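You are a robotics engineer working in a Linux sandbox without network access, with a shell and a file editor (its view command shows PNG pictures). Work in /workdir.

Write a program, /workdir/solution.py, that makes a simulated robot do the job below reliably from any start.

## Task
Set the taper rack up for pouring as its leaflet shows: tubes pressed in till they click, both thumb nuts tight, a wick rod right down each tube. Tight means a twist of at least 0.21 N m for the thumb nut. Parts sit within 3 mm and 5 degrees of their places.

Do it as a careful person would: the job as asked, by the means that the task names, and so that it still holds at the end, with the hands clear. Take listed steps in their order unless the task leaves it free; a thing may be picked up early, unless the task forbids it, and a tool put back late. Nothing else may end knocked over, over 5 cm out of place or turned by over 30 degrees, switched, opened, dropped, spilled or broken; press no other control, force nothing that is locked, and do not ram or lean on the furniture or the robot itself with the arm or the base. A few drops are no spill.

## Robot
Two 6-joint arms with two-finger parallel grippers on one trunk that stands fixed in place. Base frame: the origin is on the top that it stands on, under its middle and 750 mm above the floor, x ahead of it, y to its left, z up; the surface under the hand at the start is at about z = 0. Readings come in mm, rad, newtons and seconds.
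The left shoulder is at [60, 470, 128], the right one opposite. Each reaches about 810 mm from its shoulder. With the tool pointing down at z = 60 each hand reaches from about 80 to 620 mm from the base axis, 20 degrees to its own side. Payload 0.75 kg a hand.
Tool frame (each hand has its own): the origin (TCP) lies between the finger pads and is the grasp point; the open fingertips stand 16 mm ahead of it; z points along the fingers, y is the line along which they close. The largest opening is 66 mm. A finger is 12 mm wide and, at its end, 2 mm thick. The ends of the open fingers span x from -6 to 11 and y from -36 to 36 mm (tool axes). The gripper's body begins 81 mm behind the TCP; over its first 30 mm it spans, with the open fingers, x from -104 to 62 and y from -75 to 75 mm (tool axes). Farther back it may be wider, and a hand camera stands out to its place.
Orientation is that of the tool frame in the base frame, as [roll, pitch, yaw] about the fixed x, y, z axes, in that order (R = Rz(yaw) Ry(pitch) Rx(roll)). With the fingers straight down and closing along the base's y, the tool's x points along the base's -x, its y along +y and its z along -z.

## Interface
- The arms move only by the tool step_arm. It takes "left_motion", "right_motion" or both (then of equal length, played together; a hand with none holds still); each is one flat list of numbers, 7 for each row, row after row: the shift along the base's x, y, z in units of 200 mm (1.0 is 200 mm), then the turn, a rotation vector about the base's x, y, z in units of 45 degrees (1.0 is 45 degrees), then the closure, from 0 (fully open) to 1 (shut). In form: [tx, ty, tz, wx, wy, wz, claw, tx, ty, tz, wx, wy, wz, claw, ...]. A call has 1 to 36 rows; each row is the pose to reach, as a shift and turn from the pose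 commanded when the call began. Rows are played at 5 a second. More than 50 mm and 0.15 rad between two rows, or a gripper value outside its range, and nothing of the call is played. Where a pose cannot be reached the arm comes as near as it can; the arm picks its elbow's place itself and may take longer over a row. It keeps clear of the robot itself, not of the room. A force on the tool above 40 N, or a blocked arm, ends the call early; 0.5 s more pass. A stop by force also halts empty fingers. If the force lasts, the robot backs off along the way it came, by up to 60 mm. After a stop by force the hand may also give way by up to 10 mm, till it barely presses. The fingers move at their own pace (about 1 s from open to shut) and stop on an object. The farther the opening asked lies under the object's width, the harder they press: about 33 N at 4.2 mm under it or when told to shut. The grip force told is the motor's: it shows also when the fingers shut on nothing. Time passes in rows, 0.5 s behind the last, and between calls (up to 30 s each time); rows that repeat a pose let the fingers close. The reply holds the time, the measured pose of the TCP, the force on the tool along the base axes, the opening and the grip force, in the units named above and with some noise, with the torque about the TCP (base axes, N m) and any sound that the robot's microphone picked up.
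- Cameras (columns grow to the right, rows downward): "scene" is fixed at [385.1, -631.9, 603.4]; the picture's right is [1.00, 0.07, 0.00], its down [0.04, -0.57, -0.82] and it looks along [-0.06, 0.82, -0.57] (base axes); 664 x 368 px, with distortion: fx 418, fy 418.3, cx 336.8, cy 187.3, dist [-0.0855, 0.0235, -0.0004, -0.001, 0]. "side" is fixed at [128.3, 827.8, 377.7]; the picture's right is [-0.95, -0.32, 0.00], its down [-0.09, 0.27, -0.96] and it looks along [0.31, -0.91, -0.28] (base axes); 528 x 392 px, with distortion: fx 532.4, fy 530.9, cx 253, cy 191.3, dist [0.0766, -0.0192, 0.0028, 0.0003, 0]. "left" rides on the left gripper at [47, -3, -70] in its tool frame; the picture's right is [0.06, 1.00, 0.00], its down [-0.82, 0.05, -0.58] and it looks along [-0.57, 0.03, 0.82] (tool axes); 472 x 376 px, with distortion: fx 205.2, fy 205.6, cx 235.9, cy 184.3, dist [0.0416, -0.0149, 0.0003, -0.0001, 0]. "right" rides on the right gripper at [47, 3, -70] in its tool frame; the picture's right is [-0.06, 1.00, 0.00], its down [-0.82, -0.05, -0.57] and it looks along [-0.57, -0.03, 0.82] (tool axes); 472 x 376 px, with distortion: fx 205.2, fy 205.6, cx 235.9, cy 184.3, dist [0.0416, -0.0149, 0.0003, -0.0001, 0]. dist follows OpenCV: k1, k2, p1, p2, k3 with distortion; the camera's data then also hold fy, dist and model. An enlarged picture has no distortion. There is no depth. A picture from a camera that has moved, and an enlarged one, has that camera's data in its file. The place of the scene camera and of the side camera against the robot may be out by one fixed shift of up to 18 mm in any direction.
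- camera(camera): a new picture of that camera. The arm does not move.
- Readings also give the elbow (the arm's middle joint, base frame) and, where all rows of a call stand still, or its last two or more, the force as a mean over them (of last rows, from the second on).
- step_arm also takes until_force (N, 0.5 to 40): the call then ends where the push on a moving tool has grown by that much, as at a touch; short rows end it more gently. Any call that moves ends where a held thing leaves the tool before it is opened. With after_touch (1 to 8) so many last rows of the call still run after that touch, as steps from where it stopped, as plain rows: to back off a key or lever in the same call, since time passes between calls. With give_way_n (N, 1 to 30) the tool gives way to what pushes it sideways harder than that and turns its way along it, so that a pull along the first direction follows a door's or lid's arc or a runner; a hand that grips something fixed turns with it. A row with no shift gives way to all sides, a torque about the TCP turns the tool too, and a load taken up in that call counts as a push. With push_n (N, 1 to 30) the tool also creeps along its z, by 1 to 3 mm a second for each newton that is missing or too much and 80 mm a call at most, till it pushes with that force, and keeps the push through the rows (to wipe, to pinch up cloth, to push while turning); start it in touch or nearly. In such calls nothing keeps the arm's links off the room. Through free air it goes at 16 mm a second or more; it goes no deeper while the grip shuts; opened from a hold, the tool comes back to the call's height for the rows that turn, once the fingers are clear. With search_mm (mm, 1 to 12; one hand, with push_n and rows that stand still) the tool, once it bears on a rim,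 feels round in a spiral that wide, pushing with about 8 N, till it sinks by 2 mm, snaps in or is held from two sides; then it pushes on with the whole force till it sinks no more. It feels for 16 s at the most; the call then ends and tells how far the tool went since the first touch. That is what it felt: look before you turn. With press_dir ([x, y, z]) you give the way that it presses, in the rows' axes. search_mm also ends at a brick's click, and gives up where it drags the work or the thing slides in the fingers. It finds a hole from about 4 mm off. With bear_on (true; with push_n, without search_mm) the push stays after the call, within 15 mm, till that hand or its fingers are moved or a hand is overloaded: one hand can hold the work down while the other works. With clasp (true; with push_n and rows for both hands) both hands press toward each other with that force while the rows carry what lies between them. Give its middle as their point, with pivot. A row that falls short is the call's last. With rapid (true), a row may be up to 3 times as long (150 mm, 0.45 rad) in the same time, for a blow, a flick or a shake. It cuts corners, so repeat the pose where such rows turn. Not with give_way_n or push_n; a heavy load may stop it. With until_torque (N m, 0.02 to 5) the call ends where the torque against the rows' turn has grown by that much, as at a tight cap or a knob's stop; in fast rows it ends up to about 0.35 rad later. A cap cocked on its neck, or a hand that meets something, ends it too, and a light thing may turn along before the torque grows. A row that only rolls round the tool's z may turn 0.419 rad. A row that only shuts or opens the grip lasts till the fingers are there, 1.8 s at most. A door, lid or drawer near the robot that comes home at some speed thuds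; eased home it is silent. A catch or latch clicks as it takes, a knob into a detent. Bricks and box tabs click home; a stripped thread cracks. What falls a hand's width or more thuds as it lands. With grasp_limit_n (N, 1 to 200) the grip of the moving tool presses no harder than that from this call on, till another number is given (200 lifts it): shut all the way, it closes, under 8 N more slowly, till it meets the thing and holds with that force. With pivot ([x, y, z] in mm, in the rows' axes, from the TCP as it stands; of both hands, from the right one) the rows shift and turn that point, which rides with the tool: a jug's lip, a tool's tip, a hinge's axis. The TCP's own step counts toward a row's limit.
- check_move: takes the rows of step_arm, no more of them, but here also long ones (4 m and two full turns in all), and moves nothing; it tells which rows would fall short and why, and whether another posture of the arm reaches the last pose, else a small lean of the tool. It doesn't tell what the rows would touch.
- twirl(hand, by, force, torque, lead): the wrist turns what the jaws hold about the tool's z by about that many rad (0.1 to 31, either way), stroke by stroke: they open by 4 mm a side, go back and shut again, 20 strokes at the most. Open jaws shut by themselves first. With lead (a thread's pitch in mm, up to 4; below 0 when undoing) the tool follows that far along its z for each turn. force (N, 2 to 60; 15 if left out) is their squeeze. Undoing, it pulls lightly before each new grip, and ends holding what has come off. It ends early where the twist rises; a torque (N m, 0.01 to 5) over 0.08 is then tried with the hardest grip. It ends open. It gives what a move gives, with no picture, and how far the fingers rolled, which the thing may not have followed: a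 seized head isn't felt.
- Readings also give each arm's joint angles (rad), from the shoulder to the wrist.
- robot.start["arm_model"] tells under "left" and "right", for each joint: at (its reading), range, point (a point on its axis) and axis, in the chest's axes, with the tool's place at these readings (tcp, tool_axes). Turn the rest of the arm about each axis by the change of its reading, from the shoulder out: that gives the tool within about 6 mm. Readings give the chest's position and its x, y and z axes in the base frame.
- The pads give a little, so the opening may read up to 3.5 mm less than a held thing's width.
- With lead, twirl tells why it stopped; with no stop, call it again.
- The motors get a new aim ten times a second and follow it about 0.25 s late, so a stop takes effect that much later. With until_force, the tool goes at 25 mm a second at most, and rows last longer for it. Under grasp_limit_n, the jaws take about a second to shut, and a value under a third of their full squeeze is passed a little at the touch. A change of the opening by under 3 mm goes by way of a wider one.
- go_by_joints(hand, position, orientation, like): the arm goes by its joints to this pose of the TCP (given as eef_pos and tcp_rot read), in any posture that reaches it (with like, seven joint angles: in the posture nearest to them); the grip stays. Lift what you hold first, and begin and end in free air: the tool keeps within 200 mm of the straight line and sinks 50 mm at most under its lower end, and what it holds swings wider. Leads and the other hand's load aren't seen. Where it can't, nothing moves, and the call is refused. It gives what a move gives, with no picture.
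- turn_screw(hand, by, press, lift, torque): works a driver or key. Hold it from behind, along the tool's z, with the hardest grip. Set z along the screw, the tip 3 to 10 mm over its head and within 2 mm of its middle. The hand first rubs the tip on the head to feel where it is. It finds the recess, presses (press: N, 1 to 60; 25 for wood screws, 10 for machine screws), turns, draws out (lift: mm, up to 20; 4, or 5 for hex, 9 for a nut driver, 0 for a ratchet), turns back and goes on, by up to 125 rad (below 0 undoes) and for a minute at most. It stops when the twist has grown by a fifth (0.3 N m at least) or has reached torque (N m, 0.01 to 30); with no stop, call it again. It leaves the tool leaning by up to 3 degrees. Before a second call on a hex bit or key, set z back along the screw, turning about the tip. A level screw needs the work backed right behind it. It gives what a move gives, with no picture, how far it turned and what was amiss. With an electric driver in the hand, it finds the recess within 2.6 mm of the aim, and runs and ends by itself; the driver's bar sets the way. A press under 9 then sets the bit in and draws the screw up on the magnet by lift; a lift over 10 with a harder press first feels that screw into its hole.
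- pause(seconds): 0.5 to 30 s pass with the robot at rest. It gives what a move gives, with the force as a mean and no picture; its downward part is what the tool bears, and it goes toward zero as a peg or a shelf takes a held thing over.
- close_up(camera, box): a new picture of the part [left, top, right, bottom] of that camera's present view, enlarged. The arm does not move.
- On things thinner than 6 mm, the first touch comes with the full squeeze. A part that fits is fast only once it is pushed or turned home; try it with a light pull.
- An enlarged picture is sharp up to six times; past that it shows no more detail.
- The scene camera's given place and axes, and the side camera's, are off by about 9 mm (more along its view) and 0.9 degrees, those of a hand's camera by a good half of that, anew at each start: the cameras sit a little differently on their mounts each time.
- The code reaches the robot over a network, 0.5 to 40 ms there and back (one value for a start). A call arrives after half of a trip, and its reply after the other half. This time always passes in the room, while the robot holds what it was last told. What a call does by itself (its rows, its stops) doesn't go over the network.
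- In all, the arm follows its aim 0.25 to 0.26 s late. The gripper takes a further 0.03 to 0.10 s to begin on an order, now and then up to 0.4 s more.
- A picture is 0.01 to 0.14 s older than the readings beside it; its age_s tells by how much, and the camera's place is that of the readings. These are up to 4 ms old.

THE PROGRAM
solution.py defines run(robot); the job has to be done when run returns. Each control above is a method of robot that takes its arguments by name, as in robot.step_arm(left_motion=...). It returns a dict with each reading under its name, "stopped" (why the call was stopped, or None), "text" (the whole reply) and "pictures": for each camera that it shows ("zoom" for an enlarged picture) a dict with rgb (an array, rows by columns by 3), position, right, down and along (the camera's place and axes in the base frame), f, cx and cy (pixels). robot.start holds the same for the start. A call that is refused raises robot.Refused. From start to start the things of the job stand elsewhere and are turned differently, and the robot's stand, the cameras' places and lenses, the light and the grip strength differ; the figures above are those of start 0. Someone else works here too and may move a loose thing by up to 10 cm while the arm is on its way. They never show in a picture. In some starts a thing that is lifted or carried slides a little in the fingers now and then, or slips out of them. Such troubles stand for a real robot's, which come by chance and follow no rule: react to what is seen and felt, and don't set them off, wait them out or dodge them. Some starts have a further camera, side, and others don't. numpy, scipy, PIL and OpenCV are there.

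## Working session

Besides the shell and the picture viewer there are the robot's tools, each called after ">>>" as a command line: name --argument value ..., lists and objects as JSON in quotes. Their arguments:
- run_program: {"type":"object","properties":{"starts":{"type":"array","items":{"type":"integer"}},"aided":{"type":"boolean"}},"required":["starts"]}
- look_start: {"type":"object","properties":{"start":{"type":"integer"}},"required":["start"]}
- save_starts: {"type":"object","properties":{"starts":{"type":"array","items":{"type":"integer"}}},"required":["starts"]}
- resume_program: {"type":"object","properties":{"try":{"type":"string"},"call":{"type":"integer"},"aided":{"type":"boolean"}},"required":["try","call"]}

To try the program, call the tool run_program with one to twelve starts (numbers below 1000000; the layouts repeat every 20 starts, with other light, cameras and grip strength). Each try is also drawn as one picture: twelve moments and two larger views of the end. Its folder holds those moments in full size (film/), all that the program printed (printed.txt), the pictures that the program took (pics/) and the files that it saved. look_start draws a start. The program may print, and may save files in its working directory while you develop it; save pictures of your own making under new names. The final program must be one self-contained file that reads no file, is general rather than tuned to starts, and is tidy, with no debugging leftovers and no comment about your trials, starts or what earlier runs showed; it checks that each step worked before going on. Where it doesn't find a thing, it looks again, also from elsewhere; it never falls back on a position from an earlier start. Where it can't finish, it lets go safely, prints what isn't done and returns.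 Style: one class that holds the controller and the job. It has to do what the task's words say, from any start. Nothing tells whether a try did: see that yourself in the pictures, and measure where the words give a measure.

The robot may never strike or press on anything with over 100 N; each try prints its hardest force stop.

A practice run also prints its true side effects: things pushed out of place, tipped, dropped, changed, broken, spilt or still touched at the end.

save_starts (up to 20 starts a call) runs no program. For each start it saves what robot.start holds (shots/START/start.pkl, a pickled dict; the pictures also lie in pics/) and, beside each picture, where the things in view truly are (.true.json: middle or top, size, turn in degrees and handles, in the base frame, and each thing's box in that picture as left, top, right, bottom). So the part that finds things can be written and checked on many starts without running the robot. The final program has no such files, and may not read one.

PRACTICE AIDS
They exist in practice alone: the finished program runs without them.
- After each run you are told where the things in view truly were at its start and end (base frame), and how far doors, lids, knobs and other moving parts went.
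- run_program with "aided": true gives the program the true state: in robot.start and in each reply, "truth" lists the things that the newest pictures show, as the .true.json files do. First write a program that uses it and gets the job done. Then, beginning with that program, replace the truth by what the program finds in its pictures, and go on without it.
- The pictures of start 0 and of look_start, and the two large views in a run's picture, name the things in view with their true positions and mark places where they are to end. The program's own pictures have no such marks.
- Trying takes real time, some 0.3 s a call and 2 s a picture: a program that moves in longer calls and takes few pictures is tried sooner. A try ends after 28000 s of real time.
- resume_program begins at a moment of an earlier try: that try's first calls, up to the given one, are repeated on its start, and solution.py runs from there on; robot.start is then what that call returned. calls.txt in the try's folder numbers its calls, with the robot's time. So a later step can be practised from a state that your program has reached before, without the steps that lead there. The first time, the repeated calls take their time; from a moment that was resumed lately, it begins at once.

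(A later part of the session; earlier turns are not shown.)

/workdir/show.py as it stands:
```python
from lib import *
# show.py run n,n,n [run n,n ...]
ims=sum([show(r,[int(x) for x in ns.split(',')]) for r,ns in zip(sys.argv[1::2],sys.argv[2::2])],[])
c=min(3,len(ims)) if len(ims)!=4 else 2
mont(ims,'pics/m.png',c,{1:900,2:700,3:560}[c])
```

>>> run_program --starts '[121,122,124,125,126,127,128,131,132,134,136,139]'

```text
start 121: the program ran to its end; ended at 1433 s after 809 calls; force stops 0; side effects: none; picture: runs/040_start121/film.png
truly, at the start (base frame, mm): rack base middle [418.0, 41.0, 59.0], turned -58.0 degrees; wick rod middle [405.0, -206.0, 71.0], turned 128.0 degrees; wick rod middle [371.0, -162.0, 71.0], turned 128.0 degrees; wick rod middle [326.0, -194.0, 71.0], turned 128.0 degrees; wick rod middle [360.0, -240.0, 71.0], turned 128.0 degrees; pouring trough middle [169.0, 44.0, 10.0], turned -119.0 degrees; mould tube middle [315.0, 288.0, 59.0], turned 71.0 degrees; mould tube middle [333.0, 340.0, 59.0], turned 71.0 degrees; mould tube middle [280.0, 359.0, 59.0], turned 71.0 degrees; mould tube middle [262.0, 306.0, 59.0], turned 71.0 degrees; thumb nut middle [182.0, 214.0, 8.0], turned 33.0 degrees; thumb nut middle [204.0, -135.0, 8.0], turned -142.0 degrees; tube block middle [297.0, 323.0, 11.0], turned -109.0 degrees; rod block middle [366.0, -200.0, 20.0], turned -52.0 degrees; taper rack leaflet middle [640.0, 67.0, 133.0], turned -91.0 degrees; lantern post middle [410.0, -380.0, 69.0], turned -90.0 degrees
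truly, at the end (base frame, mm): rack base middle [384.0, 23.0, 59.0], turned -76.0 degrees; wick rod middle [405.0, -206.0, 71.0], turned 128.0 degrees; wick rod middle [371.0, -162.0, 71.0], turned 128.0 degrees; wick rod middle [326.0, -194.0, 71.0], turned 128.0 degrees; wick rod middle [360.0, -240.0, 71.0], turned 128.0 degrees; pouring trough middle [367.0, 95.0, 125.0], turned -76.0 degrees; mould tube middle [370.0, 81.0, 57.0], turned 56.0 degrees; mould tube middle [379.0, 42.0, 57.0], turned 54.0 degrees; mould tube middle [398.0, -35.0, 57.0], turned 52.0 degrees; mould tube middle [389.0, 3.0, 57.0], turned 52.0 degrees; thumb nut middle [182.0, 214.0, 8.0], turned 33.0 degrees; thumb nut middle [204.0, -135.0, 8.0], turned -142.0 degrees; lantern post middle [410.0, -380.0, 69.0], turned -90.0 degrees; lantern post middle [410.0, -440.0, 69.0], turned -90.0 degrees; lantern roof middle [295.0, -420.0, 32.0], turned -85.0 degrees; lantern post middle [470.0, -380.0, 69.0], turned -90.0 degrees
ok | wall 1425 clock 1433 | latched | 4 | drops {('tube', 4): (2, 0.22), ('nut', 1): (0, 0.54), ('rod', 2): (0, 0.9)} | Trying again: the tube has left the fingers. | forced drop tube [364. 281. 251.] | Trying again: the tube has left the fingers. | Trying again: the trough does not lie on the posts. | Trying again: the arm does not get where it should. | Trying again: the arm does not get where it should. | Trying again: the arm does not get where it should. | Trying again: the arm does not get where it should. | Trying again: the arm does not get where it should. | Trying again: the trough is not to be seen. | Giving up: the arm does not get where it should. | Not done: 1 trough to put on, 2 nuts to tighten, 4 rods to put in.

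start 122: the program ran to its end; ended at 1014 s after 651 calls; force stops 0; side effects: none; picture: runs/040_start122/film.png
truly, at the start (base frame, mm): rack base middle [360.0, 52.0, 59.0], turned -77.0 degrees; wick rod middle [476.0, -222.0, 71.0], turned 90.0 degrees; wick rod middle [476.0, -166.0, 71.0], turned 90.0 degrees; wick rod middle [421.0, -164.0, 71.0], turned 90.0 degrees; wick rod middle [420.0, -221.0, 71.0], turned 90.0 degrees; pouring trough middle [159.0, 161.0, 10.0], turned 112.0 degrees; mould tube middle [465.0, 306.0, 59.0], turned 95.0 degrees; mould tube middle [461.0, 361.0, 59.0], turned 95.0 degrees; mould tube middle [405.0, 357.0, 59.0], turned 95.0 degrees; mould tube middle [409.0, 301.0, 59.0], turned 95.0 degrees; thumb nut middle [265.0, 188.0, 8.0], turned -164.0 degrees; thumb nut middle [227.0, -1.0, 8.0], turned -90.0 degrees; rod block middle [449.0, -193.0, 20.0], turned -90.0 degrees; taper rack leaflet middle [631.0, 34.0, 133.0], turned -86.0 degrees; tube block middle [435.0, 331.0, 11.0], turned -85.0 degrees; lantern post middle [410.0, -380.0, 69.0], turned -90.0 degrees
truly, at the end (base frame, mm): rack base middle [359.0, 52.0, 59.0], turned -77.0 degrees; wick rod middle [364.0, 32.0, 75.0], turned 111.0 degrees; wick rod middle [373.0, -7.0, 75.0], turned 103.0 degrees; wick rod middle [355.0, 71.0, 75.0], turned 80.0 degrees; wick rod middle [346.0, 110.0, 75.0], turned 139.0 degrees; pouring trough middle [360.0, 51.0, 108.0], turned 103.0 degrees; mould tube middle [346.0, 110.0, 57.0], turned 64.0 degrees; mould tube middle [355.0, 71.0, 57.0], turned 76.0 degrees; mould tube middle [373.0, -7.0, 57.0], turned 49.0 degrees; mould tube middle [364.0, 32.0, 57.0], turned 63.0 degrees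; thumb nut middle [385.0, -60.0, 114.0], turned -58.0 degrees; thumb nut middle [334.0, 164.0, 114.0], turned -26.0 degrees; lantern post middle [410.0, -380.0, 69.0], turned -90.0 degrees; lantern post middle [410.0, -440.0, 69.0], turned -90.0 degrees; lantern roof middle [295.0, -420.0, 32.0], turned -85.0 degrees; lantern post middle [470.0, -380.0, 69.0], turned -90.0 degrees
ok | wall 1131 clock 1014 | latched | 4 | drops {('tube', 2): (0, 0.95), ('nut', 1): (0, 0.8), ('rod', 4): (0, 0.59), ('trough', 1): (1, 0.93)} | forced drop tube [410. 296. 135.] | Trying again: the tube has left the fingers. | forced drop trough [156. 149. 173.] | Trying again: the trough has left the fingers. | Trying again: the trough is no longer where it was seen. | Trying again: the trough is no longer where it was seen. | Trying again: the trough is no longer where it was seen. | Trying again: the trough is no longer where it was seen. | Trying again: the trough is no longer where it was seen. | Trying again: the trough is no longer where it was seen. | forced drop nut [226.  -6.  54.] | Trying again: the nut has left the fingers. | twist [0.32] None | twist [0.38] None | forced drop rod [ 479. -167.  154.] | Trying again: the rod has left the fingers. | The rack is set up.

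start 124: the program ran to its end; ended at 1322 s after 734 calls; force stops 0; side effects: none; picture: runs/040_start124/film.png
truly, at the start (base frame, mm): rack base middle [395.0, 77.0, 59.0], turned -99.0 degrees; wick rod middle [453.0, -184.0, 71.0], turned 94.0 degrees; wick rod middle [449.0, -129.0, 71.0], turned 94.0 degrees; wick rod middle [395.0, -130.0, 71.0], turned 94.0 degrees; wick rod middle [397.0, -187.0, 71.0], turned 94.0 degrees; pouring trough middle [186.0, 133.0, 10.0], turned -160.0 degrees; mould tube middle [433.0, 270.0, 59.0], turned 98.0 degrees; mould tube middle [425.0, 325.0, 59.0], turned 98.0 degrees; mould tube middle [369.0, 318.0, 59.0], turned 98.0 degrees; mould tube middle [377.0, 262.0, 59.0], turned 98.0 degrees; thumb nut middle [176.0, 245.0, 8.0], turned 85.0 degrees; thumb nut middle [269.0, -126.0, 8.0], turned -3.0 degrees; rod block middle [424.0, -157.0, 20.0], turned -86.0 degrees; tube block middle [401.0, 294.0, 11.0], turned -82.0 degrees; taper rack leaflet middle [612.0, -32.0, 133.0], turned -92.0 degrees; lantern post middle [410.0, -380.0, 69.0], turned -90.0 degrees
truly, at the end (base frame, mm): rack base middle [395.0, 77.0, 59.0], turned -99.0 degrees; wick rod middle [453.0, -184.0, 71.0], turned 94.0 degrees; wick rod middle [449.0, -129.0, 71.0], turned 94.0 degrees; wick rod middle [395.0, -130.0, 71.0], turned 94.0 degrees; wick rod middle [397.0, -187.0, 71.0], turned 94.0 degrees; pouring trough middle [396.0, 77.0, 108.0], turned -99.0 degrees; mould tube middle [404.0, 136.0, 57.0], turned 52.0 degrees; mould tube middle [398.0, 97.0, 57.0], turned 65.0 degrees; mould tube middle [386.0, 18.0, 57.0], turned 69.0 degrees; mould tube middle [392.0, 57.0, 57.0], turned 59.0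 degrees; thumb nut middle [413.0, 190.0, 114.0], turned 117.0 degrees; thumb nut middle [378.0, -37.0, 114.0], turned -63.0 degrees; lantern post middle [410.0, -380.0, 69.0], turned -90.0 degrees; lantern post middle [410.0, -440.0, 69.0], turned -90.0 degrees; lantern roof middle [295.0, -420.0, 32.0], turned -85.0 degrees; lantern post middle [470.0, -380.0, 69.0], turned -90.0 degrees
ok | wall 1375 clock 1322 | latched | 2 | drops {('tube', 3): (0, 0.87), ('nut', 2): (0, 0.53), ('rod', 4): (0, 0.68), ('trough', 1): (1, 0.65)} | forced drop tube [420. 331. 131.] | Trying again: the tube has left the fingers. | forced drop trough [183. 128. 137.] | Trying again: the trough has left the fingers. | twist [0.38] None | forced drop nut [ 265. -121.   45.] | Trying again: the nut has left the fingers. | Trying again: the nut is no longer where it was seen. | Trying again: the hand met something in its way. | twist [0.38] None | Trying again: a tube that stands loose does not click in. | Trying again: a tube that stands loose does not click in. | Giving up: a tube that stands loose does not click in. | Not done: 2 tubes to click in, 4 rods to put in.

start 125: the program ran to its end; ended at 1183 s after 713 calls; force stops 0; side effects: none; picture: runs/040_start125/film.png
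truly, at the start (base frame, mm): rack base middle [316.0, 111.0, 59.0], turned -94.0 degrees; wick rod middle [332.0, -141.0, 71.0], turned 89.0 degrees; wick rod middle [334.0, -86.0, 71.0], turned 89.0 degrees; wick rod middle [279.0, -83.0, 71.0], turned 89.0 degrees; wick rod middle [276.0, -139.0, 71.0], turned 89.0 degrees; pouring trough middle [207.0, 136.0, 10.0], turned -99.0 degrees; mould tube middle [356.0, 323.0, 59.0], turned 64.0 degrees; mould tube middle [381.0, 373.0, 59.0], turned 64.0 degrees; mould tube middle [330.0, 398.0, 59.0], turned 64.0 degrees; mould tube middle [306.0, 347.0, 59.0], turned 64.0 degrees; thumb nut middle [111.0, 297.0, 8.0], turned -121.0 degrees; thumb nut middle [206.0, -141.0, 8.0], turned 165.0 degrees; lantern post middle [420.0, -390.0, 69.0], turned -90.0 degrees; lantern post middle [360.0, -390.0, 69.0], turned -90.0 degrees; lantern post middle [420.0, -330.0, 69.0], turned -90.0 degrees; lantern post middle [360.0, -330.0, 69.0], turned -90.0 degrees
truly, at the end (base frame, mm): rack base middle [316.0, 111.0, 59.0], turned -94.0 degrees; wick rod middle [315.0, 91.0, 75.0], turned 133.0 degrees; wick rod middle [312.0, 51.0, 75.0], turned 105.0 degrees; wick rod middle [321.0, 171.0, 75.0], turned 137.0 degrees; wick rod middle [318.0, 131.0, 75.0], turned -96.0 degrees; pouring trough middle [317.0, 111.0, 108.0], turned -94.0 degrees; mould tube middle [321.0, 171.0, 57.0], turned 22.0 degrees; mould tube middle [318.0, 131.0, 57.0], turned -23.0 degrees; mould tube middle [312.0, 51.0, 57.0], turned -11.0 degrees; mould tube middle [315.0, 91.0, 57.0], turned 15.0 degrees; thumb nut middle [325.0, 226.0, 114.0], turned -134.0 degrees; thumb nut middle [308.0, -3.0, 114.0], turned 178.0 degrees; lantern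 post middle [360.0, -390.0, 69.0], turned -90.0 degrees; lantern post middle [360.0, -330.0, 69.0], turned -90.0 degrees; lantern post middle [420.0, -390.0, 69.0], turned -90.0 degrees; lantern post middle [420.0, -330.0, 69.0], turned -90.0 degrees
ok | wall 1280 clock 1183 | latched | 4 | drops {('tube', 2): (0, 0.96), ('nut', 2): (2, 0.19), ('rod', 2): (1, 0.33)} | forced drop tube [304. 348. 135.] | Trying again: the tube has left the fingers. | twist [0.26] None | forced drop nut [ 197. -103.  179.] | Trying again: the nut has left the fingers. | twist [0.32] None | forced drop rod [ 275. -137.  207.] | Trying again: the rod has left the fingers. | The rack is set up.

start 126: the program ran to its end; ended at 1538 s after 964 calls; force stops 0; side effects: none; picture: runs/040_start126/film.png
truly, at the start (base frame, mm): rack base middle [416.0, 80.0, 59.0], turned -78.0 degrees; wick rod middle [488.0, -212.0, 71.0], turned 96.0 degrees; wick rod middle [482.0, -156.0, 71.0], turned 96.0 degrees; wick rod middle [427.0, -160.0, 71.0], turned 96.0 degrees; wick rod middle [432.0, -216.0, 71.0], turned 96.0 degrees; pouring trough middle [295.0, 164.0, 10.0], turned -84.0 degrees; mould tube middle [452.0, 276.0, 59.0], turned 66.0 degrees; mould tube middle [476.0, 327.0, 59.0], turned 66.0 degrees; mould tube middle [425.0, 350.0, 59.0], turned 66.0 degrees; mould tube middle [401.0, 299.0, 59.0], turned 66.0 degrees; thumb nut middle [188.0, 216.0, 8.0], turned -32.0 degrees; thumb nut middle [349.0, -170.0, 8.0], turned -128.0 degrees; tube block middle [439.0, 313.0, 11.0], turned -114.0 degrees; rod block middle [458.0, -186.0, 20.0], turned -84.0 degrees; taper rack leaflet middle [624.0, 182.0, 133.0], turned -91.0 degrees; lantern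 post middle [410.0, -380.0, 69.0], turned -90.0 degrees
truly, at the end (base frame, mm): rack base middle [388.0, 71.0, 59.0], turned -91.0 degrees; wick rod middle [389.0, 90.0, 75.0], turned 174.0 degrees; wick rod middle [387.0, 51.0, 75.0], turned 103.0 degrees; wick rod middle [389.0, 131.0, 75.0], turned 145.0 degrees; wick rod middle [387.0, 11.0, 75.0], turned -80.0 degrees; pouring trough middle [388.0, 71.0, 108.0], turned -91.0 degrees; mould tube middle [389.0, 131.0, 57.0], turned 26.0 degrees; mould tube middle [388.0, 91.0, 57.0], turned -20.0 degrees; mould tube middle [387.0, 51.0, 57.0], turned 13.0 degrees; mould tube middle [387.0, 11.0, 57.0], turned 13.0 degrees; thumb nut middle [390.0, 186.0, 114.0], turned -31.0 degrees; thumb nut middle [385.0, -44.0, 114.0], turned -157.0 degrees; lantern post middle [410.0, -380.0, 69.0], turned -90.0 degrees; lantern post middle [410.0, -440.0, 69.0], turned -90.0 degrees; lantern roof middle [295.0, -420.0, 32.0], turned -85.0 degrees; lantern post middle [470.0, -380.0, 69.0], turned -90.0 degrees
ok | wall 1693 clock 1538 | latched | 4 | drops {('tube', 1): (1, 0.26), ('nut', 1): (0, 0.82), ('rod', 1): (1, 0.3), ('trough', 1): (0, 0.86)} | forced drop tube [406. 293. 165.] | Trying again: the tube has left the fingers. | forced drop trough [294. 156.  58.] | Trying again: the trough has left the fingers. | Trying again: the nut has left the fingers. | twist [0.24] None | twist [0.24] None | forced drop rod [ 430. -220.  204.] | Trying again: the rod has left the fingers. | The rack is set up.

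start 127: the program ran to its end; ended at 1034 s after 648 calls; force stops 0; side effects: none; picture: runs/040_start127/film.png
truly, at the start (base frame, mm): rack base middle [418.0, 62.0, 59.0], turned -109.0 degrees; wick rod middle [469.0, -186.0, 71.0], turned 86.0 degrees; wick rod middle [473.0, -130.0, 71.0], turned 86.0 degrees; wick rod middle [419.0, -124.0, 71.0], turned 86.0 degrees; wick rod middle [413.0, -180.0, 71.0], turned 86.0 degrees; pouring trough middle [223.0, 63.0, 10.0], turned -88.0 degrees; mould tube middle [433.0, 304.0, 59.0], turned 127.0 degrees; mould tube middle [399.0, 348.0, 59.0], turned 127.0 degrees; mould tube middle [354.0, 314.0, 59.0], turned 127.0 degrees; mould tube middle [388.0, 270.0, 59.0], turned 127.0 degrees; thumb nut middle [138.0, 166.0, 8.0], turned -159.0 degrees; thumb nut middle [295.0, -62.0, 8.0], turned 121.0 degrees; rod block middle [444.0, -155.0, 20.0], turned -94.0 degrees; tube block middle [393.0, 309.0, 11.0], turned -53.0 degrees; taper rack leaflet middle [647.0, 87.0, 133.0], turned -90.0 degrees; lantern post middle [410.0, -380.0, 69.0], turned -90.0 degrees
truly, at the end (base frame, mm): rack base middle [417.0, 62.0, 59.0], turned -109.0 degrees; wick rod middle [424.0, 81.0, 75.0], turned 145.0 degrees; wick rod middle [397.0, 5.0, 75.0], turned 79.0 degrees; wick rod middle [411.0, 43.0, 75.0], turned 113.0 degrees; wick rod middle [438.0, 119.0, 75.0], turned 161.0 degrees; pouring trough middle [418.0, 61.0, 108.0], turned -109.0 degrees; mould tube middle [437.0, 118.0, 57.0], turned 64.0 degrees; mould tube middle [411.0, 43.0, 57.0], turned 74.0 degrees; mould tube middle [398.0, 5.0, 57.0], turned 91.0 degrees; mould tube middle [424.0, 81.0, 57.0], turned 65.0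 degrees; thumb nut middle [455.0, 170.0, 114.0], turned -123.0 degrees; thumb nut middle [379.0, -47.0, 114.0], turned 32.0 degrees; lantern post middle [410.0, -380.0, 69.0], turned -90.0 degrees; lantern post middle [410.0, -440.0, 69.0], turned -90.0 degrees; lantern roof middle [295.0, -420.0, 32.0], turned -85.0 degrees; lantern post middle [470.0, -380.0, 69.0], turned -90.0 degrees
ok | wall 1132 clock 1034 | latched | 4 | drops {('tube', 2): (1, 0.59), ('nut', 1): (0, 0.99), ('rod', 1): (0, 0.59), ('trough', 1): (0, 0.6)} | Trying again: the tube has left the fingers. | Trying again: the tube has left the fingers. | forced drop trough [230.  63.  49.] | Trying again: the trough has left the fingers. | forced drop nut [144. 166.  65.] | Trying again: the nut has left the fingers. | twist [0.38] None | twist [0.38] None | forced drop rod [ 418. -178.  157.] | Trying again: the rod has left the fingers. | The rack is set up.

start 128: the program ran to its end; ended at 1376 s after 805 calls; force stops 0; side effects: none; picture: runs/040_start128/film.png
truly, at the start (base frame, mm): rack base middle [384.0, 81.0, 59.0], turned -93.0 degrees; wick rod middle [463.0, -213.0, 71.0], turned 99.0 degrees; wick rod middle [455.0, -158.0, 71.0], turned 99.0 degrees; wick rod middle [401.0, -164.0, 71.0], turned 99.0 degrees; wick rod middle [407.0, -220.0, 71.0], turned 99.0 degrees; pouring trough middle [224.0, 75.0, 10.0], turned -130.0 degrees; mould tube middle [430.0, 294.0, 59.0], turned 73.0 degrees; mould tube middle [447.0, 347.0, 59.0], turned 73.0 degrees; mould tube middle [394.0, 364.0, 59.0], turned 73.0 degrees; mould tube middle [377.0, 311.0, 59.0], turned 73.0 degrees; thumb nut middle [214.0, 266.0, 8.0], turned 80.0 degrees; thumb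 nut middle [301.0, -182.0, 8.0], turned 162.0 degrees; tube block middle [412.0, 329.0, 11.0], turned -107.0 degrees; rod block middle [432.0, -189.0, 20.0], turned -81.0 degrees; taper rack leaflet middle [642.0, 25.0, 133.0], turned -91.0 degrees; lantern post middle [410.0, -380.0, 69.0], turned -90.0 degrees
truly, at the end (base frame, mm): rack base middle [384.0, 80.0, 59.0], turned -93.0 degrees; wick rod middle [383.0, 60.0, 75.0], turned 175.0 degrees; wick rod middle [380.0, 21.0, 75.0], turned 117.0 degrees; wick rod middle [384.0, 100.0, 75.0], turned 166.0 degrees; wick rod middle [388.0, 140.0, 75.0], turned 156.0 degrees; pouring trough middle [384.0, 80.0, 108.0], turned -94.0 degrees; mould tube middle [385.0, 100.0, 57.0], turned 60.0 degrees; mould tube middle [387.0, 140.0, 57.0], turned 47.0 degrees; mould tube middle [380.0, 20.0, 57.0], turned 63.0 degrees; mould tube middle [382.0, 60.0, 57.0], turned 28.0 degrees; thumb nut middle [391.0, 195.0, 114.0], turned 157.0 degrees; thumb nut middle [377.0, -34.0, 114.0], turned 41.0 degrees; lantern post middle [410.0, -380.0, 69.0], turned -90.0 degrees; lantern post middle [410.0, -440.0, 69.0], turned -90.0 degrees; lantern roof middle [295.0, -420.0, 32.0], turned -85.0 degrees; lantern post middle [470.0, -380.0, 69.0], turned -90.0 degrees
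ok | wall 1493 clock 1376 | latched | 4 | drops {('tube', 4): (0, 0.99), ('nut', 1): (2, 0.27), ('rod', 1): (2, 0.13), ('trough', 1): (1, 0.76)} | forced drop tube [451. 347. 137.] | Trying again: the tube has left the fingers. | forced drop trough [229.  69. 151.] | Trying again: the trough has left the fingers. | Trying again: the trough has left the fingers. | forced drop nut [265. 233. 193.] | Trying again: the nut has left the fingers. | Trying again: the nut does not go on its stud. | Trying again: the nut does not go on its stud. | twist [0.38] None | Trying again: the hand met something in its way. | Trying again: the nut is not between the fingers. | Trying again: the hand met something in its way. | twist [0.38] None | forced drop rod [ 418. -185.  276.] | Trying again: the rod has left the fingers. | The rack is set up.

start 131: the program ran to its end; ended at 1335 s after 800 calls; force stops 0; side effects: none; picture: runs/040_start131/film.png
truly, at the start (base frame, mm): rack base middle [400.0, 134.0, 59.0], turned -96.0 degrees; wick rod middle [446.0, -127.0, 71.0], turned 78.0 degrees; wick rod middle [458.0, -72.0, 71.0], turned 78.0 degrees; wick rod middle [405.0, -60.0, 71.0], turned 78.0 degrees; wick rod middle [392.0, -114.0, 71.0], turned 78.0 degrees; pouring trough middle [203.0, 83.0, 10.0], turned -149.0 degrees; mould tube middle [471.0, 350.0, 59.0], turned 73.0 degrees; mould tube middle [487.0, 403.0, 59.0], turned 73.0 degrees; mould tube middle [434.0, 420.0, 59.0], turned 73.0 degrees; mould tube middle [417.0, 366.0, 59.0], turned 73.0 degrees; thumb nut middle [233.0, 269.0, 8.0], turned 177.0 degrees; thumb nut middle [286.0, -117.0, 8.0], turned -29.0 degrees; lantern post middle [410.0, -390.0, 69.0], turned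 -90.0 degrees; lantern post middle [470.0, -390.0, 69.0], turned -90.0 degrees; lantern post middle [410.0, -330.0, 69.0], turned -90.0 degrees; lantern post middle [470.0, -330.0, 69.0], turned -90.0 degrees
truly, at the end (base frame, mm): rack base middle [375.0, 142.0, 59.0], turned -108.0 degrees; wick rod middle [369.0, 123.0, 75.0], turned 124.0 degrees; wick rod middle [357.0, 85.0, 75.0], turned 128.0 degrees; wick rod middle [394.0, 199.0, 75.0], turned -176.0 degrees; wick rod middle [381.0, 161.0, 75.0], turned 136.0 degrees; pouring trough middle [376.0, 142.0, 108.0], turned -108.0 degrees; mould tube middle [394.0, 199.0, 57.0], turned -124.0 degrees; mould tube middle [382.0, 161.0, 57.0], turned -37.0 degrees; mould tube middle [357.0, 85.0, 57.0], turned -2.0 degrees; mould tube middle [369.0, 123.0, 57.0], turned 1.0 degrees; thumb nut middle [411.0, 251.0, 114.0], turned 12.0 degrees; thumb nut middle [340.0, 33.0, 114.0], turned 168.0 degrees; lantern post middle [410.0, -390.0, 69.0], turned -90.0 degrees; lantern post middle [410.0, -330.0, 69.0], turned -90.0 degrees; lantern roof middle [295.0, -370.0, 32.0], turned -85.0 degrees; lantern post middle [470.0, -390.0, 69.0], turned -90.0 degrees
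ok | wall 1429 clock 1335 | latched | 4 | drops {('tube', 4): (1, 0.8), ('nut', 1): (2, 0.16), ('rod', 1): (0, 0.65)} | forced drop tube [478. 340. 220.] | Trying again: the tube has left the fingers. | forced drop nut [261. 249. 187.] | Trying again: the nut has left the fingers. | twist [0.26] None | Trying again: the hand met something in its way. | twist [0.32] None | forced drop rod [402. -66. 160.] | Trying again: the rod has left the fingers. | The rack is set up.

start 132: the program ran to its end; ended at 2257 s after 1457 calls; force stops 0; side effects: none; picture: runs/040_start132/film.png
truly, at the start (base frame, mm): rack base middle [421.0, 88.0, 59.0], turned 122.0 degrees; wick rod middle [459.0, -163.0, 71.0], turned 78.0 degrees; wick rod middle [471.0, -109.0, 71.0], turned 78.0 degrees; wick rod middle [418.0, -95.0, 71.0], turned 78.0 degrees; wick rod middle [404.0, -150.0, 71.0], turned 78.0 degrees; pouring trough middle [274.0, 129.0, 10.0], turned 94.0 degrees; mould tube middle [404.0, 289.0, 59.0], turned 78.0 degrees; mould tube middle [416.0, 344.0, 59.0], turned 78.0 degrees; mould tube middle [361.0, 356.0, 59.0], turned 78.0 degrees; mould tube middle [349.0, 301.0, 59.0], turned 78.0 degrees; thumb nut middle [126.0, 146.0, 8.0], turned -152.0 degrees; thumb nut middle [181.0, -114.0, 8.0], turned 81.0 degrees; tube block middle [383.0, 322.0, 11.0], turned -102.0 degrees; rod block middle [438.0, -129.0, 20.0], turned -102.0 degrees; taper rack leaflet middle [641.0, 3.0, 133.0], turned -88.0 degrees; lantern post middle [410.0, -380.0, 69.0], turned -90.0 degrees
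truly, at the end (base frame, mm): rack base middle [365.0, 65.0, 59.0], turned 95.0 degrees; wick rod middle [363.0, 85.0, 75.0], turned 86.0 degrees; wick rod middle [370.0, 6.0, 75.0], turned -168.0 degrees; wick rod middle [366.0, 45.0, 75.0], turned 134.0 degrees; wick rod middle [360.0, 125.0, 75.0], turned 95.0 degrees; pouring trough middle [365.0, 66.0, 108.0], turned 95.0 degrees; mould tube middle [363.0, 85.0, 57.0], turned 48.0 degrees; mould tube middle [367.0, 45.0, 57.0], turned 81.0 degrees; mould tube middle [360.0, 125.0, 57.0], turned -136.0 degrees; mould tube middle [370.0, 5.0, 57.0], turned 52.0 degrees; thumb nut middle [355.0, 180.0, 114.0], turned -150.0 degrees; thumb nut middle [375.0, -49.0, 114.0], turned -113.0 degrees; lantern post middle [410.0, -380.0, 69.0], turned -90.0 degrees; lantern post middle [410.0, -440.0, 69.0], turned -90.0 degrees; lantern roof middle [295.0, -420.0, 32.0], turned -85.0 degrees; lantern post middle [470.0, -380.0, 69.0], turned -90.0 degrees
ok | wall 2576 clock 2257 | latched | 4 | drops {('tube', 1): (1, 0.59), ('nut', 2): (0, 0.7), ('rod', 4): (1, 0.44), ('trough', 1): (1, 0.56)} | forced drop tube [362. 356. 197.] | Trying again: the tube has left the fingers. | Trying again: the tube has left the fingers. | Trying again: the trough has left the fingers. | Trying again: the trough is no longer where it was seen. | Trying again: the trough is no longer where it was seen. | Trying again: the trough is no longer where it was seen. | Trying again: the nut does not get tight. | Trying again: the nut does not get tight. | Trying again: the nut does not get tight. | twist [0.23] None | forced drop nut [ 179. -112.   51.] | Trying again: the nut has left the fingers. | Trying again: the nut is no longer where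 it was seen. | Trying again: the nut has left the fingers. | twist [0.28] None | forced drop rod [472. -98. 216.] | Trying again: the rod has left the fingers. | The rack is set up.

start 134: the program ran to its end; ended at 1114 s after 672 calls; force stops 0; side effects: none; picture: runs/040_start134/film.png
truly, at the start (base frame, mm): rack base middle [385.0, 69.0, 59.0], turned -85.0 degrees; wick rod middle [399.0, -220.0, 71.0], turned 85.0 degrees; wick rod middle [405.0, -164.0, 71.0], turned 85.0 degrees; wick rod middle [350.0, -157.0, 71.0], turned 85.0 degrees; wick rod middle [344.0, -213.0, 71.0], turned 85.0 degrees; pouring trough middle [196.0, 51.0, 10.0], turned -142.0 degrees; mould tube middle [415.0, 290.0, 59.0], turned 95.0 degrees; mould tube middle [411.0, 345.0, 59.0], turned 95.0 degrees; mould tube middle [355.0, 341.0, 59.0], turned 95.0 degrees; mould tube middle [360.0, 285.0, 59.0], turned 95.0 degrees; thumb nut middle [294.0, 189.0, 8.0], turned -8.0 degrees; thumb nut middle [248.0, -108.0, 8.0], turned 11.0 degrees; rod block middle [375.0, -189.0, 20.0], turned -95.0 degrees; tube block middle [385.0, 315.0, 11.0], turned -85.0 degrees; taper rack leaflet middle [633.0, 89.0, 133.0], turned -92.0 degrees; lantern post middle [410.0, -380.0, 69.0], turned -90.0 degrees
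truly, at the end (base frame, mm): rack base middle [370.0, 65.0, 59.0], turned -92.0 degrees; wick rod middle [371.0, 85.0, 75.0], turned 114.0 degrees; wick rod middle [368.0, 5.0, 75.0], turned 104.0 degrees; wick rod middle [370.0, 45.0, 75.0], turned 96.0 degrees; wick rod middle [372.0, 126.0, 75.0], turned 45.0 degrees; pouring trough middle [371.0, 66.0, 108.0], turned -92.0 degrees; mould tube middle [372.0, 125.0, 57.0], turned 53.0 degrees; mould tube middle [371.0, 85.0, 57.0], turned 69.0 degrees; mould tube middle [368.0, 5.0, 57.0], turned 63.0 degrees; mould tube middle [370.0, 45.0, 57.0], turned 173.0 degrees; thumb nut middle [374.0, 180.0, 114.0], turned -69.0 degrees; thumb nut middle [367.0, -50.0, 114.0], turned 153.0 degrees; lantern post middle [410.0, -380.0, 69.0], turned -90.0 degrees; lantern post middle [410.0, -440.0, 69.0], turned -90.0 degrees; lantern roof middle [295.0, -420.0, 32.0], turned -85.0 degrees; lantern post middle [470.0, -380.0, 69.0], turned -90.0 degrees
ok | wall 1227 clock 1114 | latched | 4 | drops {('tube', 2): (1, 0.52), ('nut', 2): (2, 0.21), ('rod', 1): (0, 0.65), ('trough', 1): (1, 0.81)} | forced drop tube [369. 281. 190.] | Trying again: the tube has left the fingers. | forced drop trough [202.  42. 158.] | Trying again: the trough has left the fingers. | Trying again: the trough is no longer where it was seen. | Trying again: the trough is no longer where it was seen. | forced drop nut [270.  88. 184.] | Trying again: the nut has left the fingers. | twist [0.38] None | twist [0.38] None | forced drop rod [ 349. -217.  158.] | Trying again: the rod has left the fingers. | The rack is set up.

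start 136: the program ran to its end; ended at 570 s after 324 calls; force stops 0; side effects: none; picture: runs/040_start136/film.png
truly, at the start (base frame, mm): rack base middle [353.0, 159.0, 59.0], turned -74.0 degrees; wick rod middle [485.0, -101.0, 71.0], turned 79.0 degrees; wick rod middle [496.0, -47.0, 71.0], turned 79.0 degrees; wick rod middle [442.0, -35.0, 71.0], turned 79.0 degrees; wick rod middle [430.0, -90.0, 71.0], turned 79.0 degrees; pouring trough middle [136.0, 171.0, 10.0], turned -120.0 degrees; mould tube middle [399.0, 404.0, 59.0], turned 101.0 degrees; mould tube middle [388.0, 459.0, 59.0], turned 101.0 degrees; mould tube middle [333.0, 449.0, 59.0], turned 101.0 degrees; mould tube middle [344.0, 394.0, 59.0], turned 101.0 degrees; thumb nut middle [213.0, 386.0, 8.0], turned -39.0 degrees; thumb nut middle [313.0, -56.0, 8.0], turned 13.0 degrees; lantern post middle [410.0, -340.0, 69.0], turned -90.0 degrees; lantern base middle [380.0, -510.0, 14.0], turned -90.0 degrees; lantern post middle [470.0, -340.0, 69.0], turned -90.0 degrees; lantern post middle [410.0, -280.0, 69.0], turned -90.0 degrees
truly, at the end (base frame, mm): rack base middle [353.0, 159.0, 59.0], turned -74.0 degrees; wick rod middle [485.0, -101.0, 71.0], turned 79.0 degrees; wick rod middle [496.0, -47.0, 71.0], turned 79.0 degrees; wick rod middle [442.0, -35.0, 71.0], turned 79.0 degrees; wick rod middle [430.0, -90.0, 71.0], turned 79.0 degrees; pouring trough middle [136.0, 171.0, 10.0], turned -120.0 degrees; mould tube middle [399.0, 404.0, 59.0], turned 101.0 degrees; mould tube middle [388.0, 459.0, 59.0], turned 101.0 degrees; mould tube middle [369.0, 101.0, 57.0], turned 85.0 degrees; mould tube middle [223.0, 100.0, 11.0], turned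 25.0 degrees; thumb nut middle [212.0, 387.0, 8.0], turned -40.0 degrees; thumb nut middle [313.0, -56.0, 8.0], turned 13.0 degrees; lantern post middle [410.0, -340.0, 69.0], turned -90.0 degrees; lantern roof middle [295.0, -320.0, 32.0], turned -85.0 degrees; lantern post middle [410.0, -280.0, 69.0], turned -90.0 degrees; tube block middle [366.0, 426.0, 11.0], turned -79.0 degrees
ok | wall 625 clock 570 | latched | 1 | drops {('tube', 3): (1, 0.54), ('nut', 2): (1, 0.83), ('rod', 3): (1, 0.67), ('trough', 1): (0, 0.9)} | Trying again: the tube has left the fingers. | forced drop tube [282. 371. 141.] | Trying again: the tube has left the fingers. | Trying again: the tube has left the fingers. | Trying again: the tube has left the fingers. | Trying again: the tube is no longer where it was seen. | Trying again: the tube does not click in. | Trying again: the tube does not click in. | Giving up: the tube does not click in. | Not done: 3 tubes to click in, 1 trough to put on, 2 nuts to tighten, 4 rods to put in.

start 139: the program ran to its end; ended at 1442 s after 912 calls; force stops 0; side effects: none; picture: runs/040_start139/film.png
truly, at the start (base frame, mm): rack base middle [411.0, 54.0, 59.0], turned -92.0 degrees; wick rod middle [357.0, -222.0, 71.0], turned 92.0 degrees; wick rod middle [355.0, -166.0, 71.0], turned 92.0 degrees; wick rod middle [300.0, -166.0, 71.0], turned 92.0 degrees; wick rod middle [301.0, -223.0, 71.0], turned 92.0 degrees; pouring trough middle [240.0, 88.0, 10.0], turned 59.0 degrees; mould tube middle [423.0, 283.0, 59.0], turned 88.0 degrees; mould tube middle [424.0, 339.0, 59.0], turned 88.0 degrees; mould tube middle [368.0, 340.0, 59.0], turned 88.0 degrees; mould tube middle [367.0, 284.0, 59.0],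 turned 88.0 degrees; thumb nut middle [239.0, 280.0, 8.0], turned 77.0 degrees; thumb nut middle [94.0, 16.0, 8.0], turned -119.0 degrees; rod block middle [329.0, -194.0, 20.0], turned -88.0 degrees; tube block middle [395.0, 312.0, 11.0], turned -92.0 degrees; taper rack leaflet middle [599.0, 37.0, 133.0], turned -89.0 degrees; lantern post middle [410.0, -380.0, 69.0], turned -90.0 degrees
truly, at the end (base frame, mm): rack base middle [411.0, 54.0, 59.0], turned -92.0 degrees; wick rod middle [409.0, -6.0, 75.0], turned 164.0 degrees; wick rod middle [410.0, 34.0, 75.0], turned 107.0 degrees; wick rod middle [412.0, 74.0, 75.0], turned 139.0 degrees; wick rod middle [413.0, 113.0, 75.0], turned 89.0 degrees; pouring trough middle [411.0, 54.0, 108.0], turned 88.0 degrees; mould tube middle [414.0, 114.0, 57.0], turned 48.0 degrees; mould tube middle [412.0, 74.0, 57.0], turned 50.0 degrees; mould tube middle [409.0, -6.0, 57.0], turned 56.0 degrees; mould tube middle [410.0, 34.0, 57.0], turned 133.0 degrees; thumb nut middle [416.0, 169.0, 114.0], turned -27.0 degrees; thumb nut middle [407.0, -61.0, 114.0], turned 75.0 degrees; lantern post middle [417.0, -432.0, 69.0], turned -95.0 degrees; lantern post middle [421.0, -372.0, 69.0], turned -94.0 degrees; lantern roof middle [295.0, -420.0, 32.0], turned -85.0 degrees; lantern post middle [476.0, -437.0, 69.0], turned -95.0 degrees
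ok | wall 1620 clock 1442 | latched | 4 | drops {('tube', 2): (2, 0.38), ('nut', 1): (2, 0.31), ('rod', 2): (2, 0.31), ('trough', 1): (0, 0.81)} | forced drop tube [405. 193. 250.] | Trying again: the tube has left the fingers. | Trying again: the tube has left the fingers. | forced drop trough [243.  90.  58.] | Trying again: the trough has left the fingers. | forced drop nut [300. 237. 196.] | Trying again: the nut has left the fingers. | Trying again: the nut has left the fingers. | twist [0.24] None | twist [0.24] None | forced drop rod [ 369. -153.  279.] | Trying again: the rod has left the fingers. | The rack is set up.
```

```bash
cd /workdir; grep -v "TRUE" runs/040_start121/out.txt | awk '/set_trough/,0' | cut -c1-170 | head -34; echo; grep -v "TRUE" runs/040_start122/out.txt | awk '/forced drop trough/,0' | cut -c1-150 | head -16
```

```text
#256 t418 ===== set_trough
#260 t421 locate left trough True 0.87 [164.61  41.62  60.46] moved [-0.05  0.01  0.09 -0.09 -0.33 -1.11]
#264 t429   spot 0.71 [-0.57 -0.16  0.2   0.8  -0.68  0.54]
#265 t432   settle 1 [ 0.31 -0.34 -0.3 ] stretch 419 tilt 16
#267 t435   grasp miss [-0.18  0.1   0.51  1.3   0.98  0.13] held [ 5.09  0.21 19.96]
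#268 t437   lift 45 [ 0.11 -0.02 -0.44 -1.17  1.45 46.09] gap 49.7 grip 25.0 F [-0.2 -0.7 -3.3]
#272 t445 locate left rack True 0.81 [380.62  18.17 103.33] moved [-0.05  0.05  0.05 -0.74 -0.05  0.  ]
#272 t445   load 0.42 [ 0.16  0.38  0.21 -4.07  0.21  1.25] tip [ 5.09  0.21 19.96] lean 16.4
#279 t462   settle 5 [-0.23 -0.36 -1.89  0.22 -0.26 -0.93] stretch 544 tilt 16
#280 t466   sink (18, 6) [  0.84   0.02 -14.51] F [-0.2  0.   3. ] latched 4
#282 t469   lift 45 [ 0.1  -0.58  0.12  0.63  1.29 45.24] gap 61.6 grip 0.0 F [ 0.8 -0.1 -2. ]
#284 t469   spot 0.43 [-0.03 -5.4   0.37 -4.92 -0.38 10.03]
seat trough 0 None
Trying again: the trough does not lie on the posts.
#285 t470 ===== set_trough
#288 t472   spot 0.37 [-2.55 -1.53 -0.17  2.38 -0.22  2.58]
seat trough 0 None
#292 t477 locate left trough False 0.36 [404. 176. 102.] moved [  0.     0.    -0.4  -68.46  45.92  -0.03]
#296 t484 locate left trough False 0.15 [472. 100. 120.] moved [ -0.01   0.02  -7.91 -58.45 -35.27   0.07]
#300 t491 locate left trough False 0.19 [484.   0.  96.] moved [ 0.   -0.01  6.75 24.38 39.52 -0.04]
#303 t494 locate left trough False 0.25 [448. 152. 108.] moved [ -0.01   0.01 -13.3  -96.59 -83.84   0.08]
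#305 t499 locate left trough False 0.31 [ 416. -140.   30.] moved [  0.03   0.03   9.84 -39.61  15.84  -0.14]
#309 t507 locate left trough False 0.30 [464. 108. 108.] moved [ -0.03   0.01 -24.66 -45.51 -82.39   0.09]
#315 t520 locate left trough False 0.29 [504.  96.  72.] moved [ -0.01   0.    10.8   -0.28 -58.94  -0.09]
#321 t533 locate left trough False 0.21 [444. 116. 102.] moved [  0.01   0.03   3.2  -25.38  42.15   0.08]
#323 t535 locate left trough False 0.14 [460. 284. 102.] moved [ -0.02   0.02 -10.36 -52.4  -46.25   0.04]
#326 t543 locate left trough False 0.43 [ 356. -388.  174.] moved [  0.4    0.1    9.37 -22.61  80.36   2.97]
#332 t559 locate left trough False 0.31 [496. 104.  72.] moved [ -0.03   0.     9.44   6.13 -65.95   0.05]
#336 t564 locate left trough False 0.22 [356. 224.  96.] moved [ -0.02   0.01   7.39 -95.77  10.5   -0.01]
#342 t575 locate left trough False 0.39 [416.  92.  84.] moved [-0.01  0.   19.87 -6.53 34.03  0.07]
#346 t580 locate left trough False 0.24 [400. 188. 114.] moved [ 0.02  0.   -7.13 -5.85 36.71 -0.19]
#350 t588 locate left trough False 0.35 [392. 164. 102.] moved [  0.02   0.01   0.38 -54.34  15.35  -0.01]
#352 t590 locate left trough False 0.38 [ 456. -140.  102.] moved [ -0.01  -0.03 -12.85 110.66  18.3   -0.09]
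Trying again: the arm does not get where it should.

forced drop trough [156. 149. 173.]
#180 t295    step_arm STOP None HEARD thud
Trying again: the trough has left the fingers.
#182 t298 ===== set_trough
#185 t300   spot 0.50 [ -5.01  -1.61   0.34  -4.44   4.57 -21.76]
seat trough 0 [ -4.4   4.6 -21.8]
#189 t304   spot 0.35 [-0.05  0.24  0.07 -3.55  3.86  0.68]
Trying again: the trough is no longer where it was seen.
#191 t307 ===== set_trough
#194 t308   spot 0.55 [ -0.53  -1.     0.04  -0.03   6.97 -13.18]
seat trough 0 [ -0.    7.  -13.2]
#198 t312   spot 0.38 [ 0.12 -0.02  0.08 -1.22  0.3  -0.12]
Trying again: the trough is no longer where it was seen.
#200 t314 ===== set_trough
#203 t316   spot 0.53 [ -1.88  -1.5    0.13  -1.74   6.56 -14.73]
seat trough 0 [ -1.7   6.6 -14.7]
```

```bash
cd /workdir; python3 show.py 040_start121 263,271,272,283,287 040_start122 185; grep -h "  load\|set_trough\|set_nut\|set_rod\|set_tube" runs/03[2379]*/out.txt runs/040*/out.txt | awk '/=====/{t=$4} /load/{if(t=="set_trough")printf "%s ",$4}'; echo; grep -h -B1 "seat trough" runs/03[2379]*/out.txt runs/040*/out.txt | tr '\n' ' ' | sed 's/--/\n/g' | awk '{printf "%s:%s ",$4,$NF}'
```

```text
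0.74 0.74 0.68 0.75 0.79 0.70 0.75 0.74 0.80 0.73 0.78 0.76 0.74 0.70 0.78 0.79 0.77 0.74 0.77 0.76 0.59 0.78 0.42 0.72 0.74 0.74 0.69 0.76 0.74 0.74 0.63 0.76 0.64 
0.87:-0.1] 0.84:-0.2] 0.84:0.2] 0.85:] 0.81:-0.1] 0.81:] 0.81:0.4] 0.86:0.2] 0.84:0.1] 0.82:-0.1] 0.81:-0.2] 0.51:-24.5] 0.51:-21.8] 0.50:None 0.49:None 0.48:None 0.50:-19.3] 0.49:None 0.45:None 0.48:None 0.51:-13.7] 0.49:None 0.50:None 0.27:None 0.84:] 0.79:0.2] 0.33:None 0.84:] 0.34:None 0.29:None 0.42:None 0.49:None 0.82:0.3] 0.84:0.3] 0.33:None 0.84:-0.3] 0.81:0.1] 0.83:-0.3] 0.71:-0.8] 0.86:-0.3] 0.43:None 0.37:None 0.38:None 0.44:None 0.44:None 0.39:None 0.45:None 0.45:None 0.50:-21.8] 0.55:-13.2] 0.53:-14.7] 0.53:-15.2] 0.56:-21.6] 0.52:-18.9] 0.50:None 0.81:0.5] 0.46:None 0.84:] 0.84:0.2] 0.24:None 0.78:0.9] 0.35:None 0.84:0.1] 0.49:None 0.30:None 0.82:] 0.88:-0.4] 0.51:-23.5] 0.50:-24.3] 0.52:-23.1] 0.48:None 0.76:-0.5] 0.58:-24.3] 0.54:-24.9] 0.44:None 0.85:-0.3] 0.34:None 0.80:-0.1] 
```

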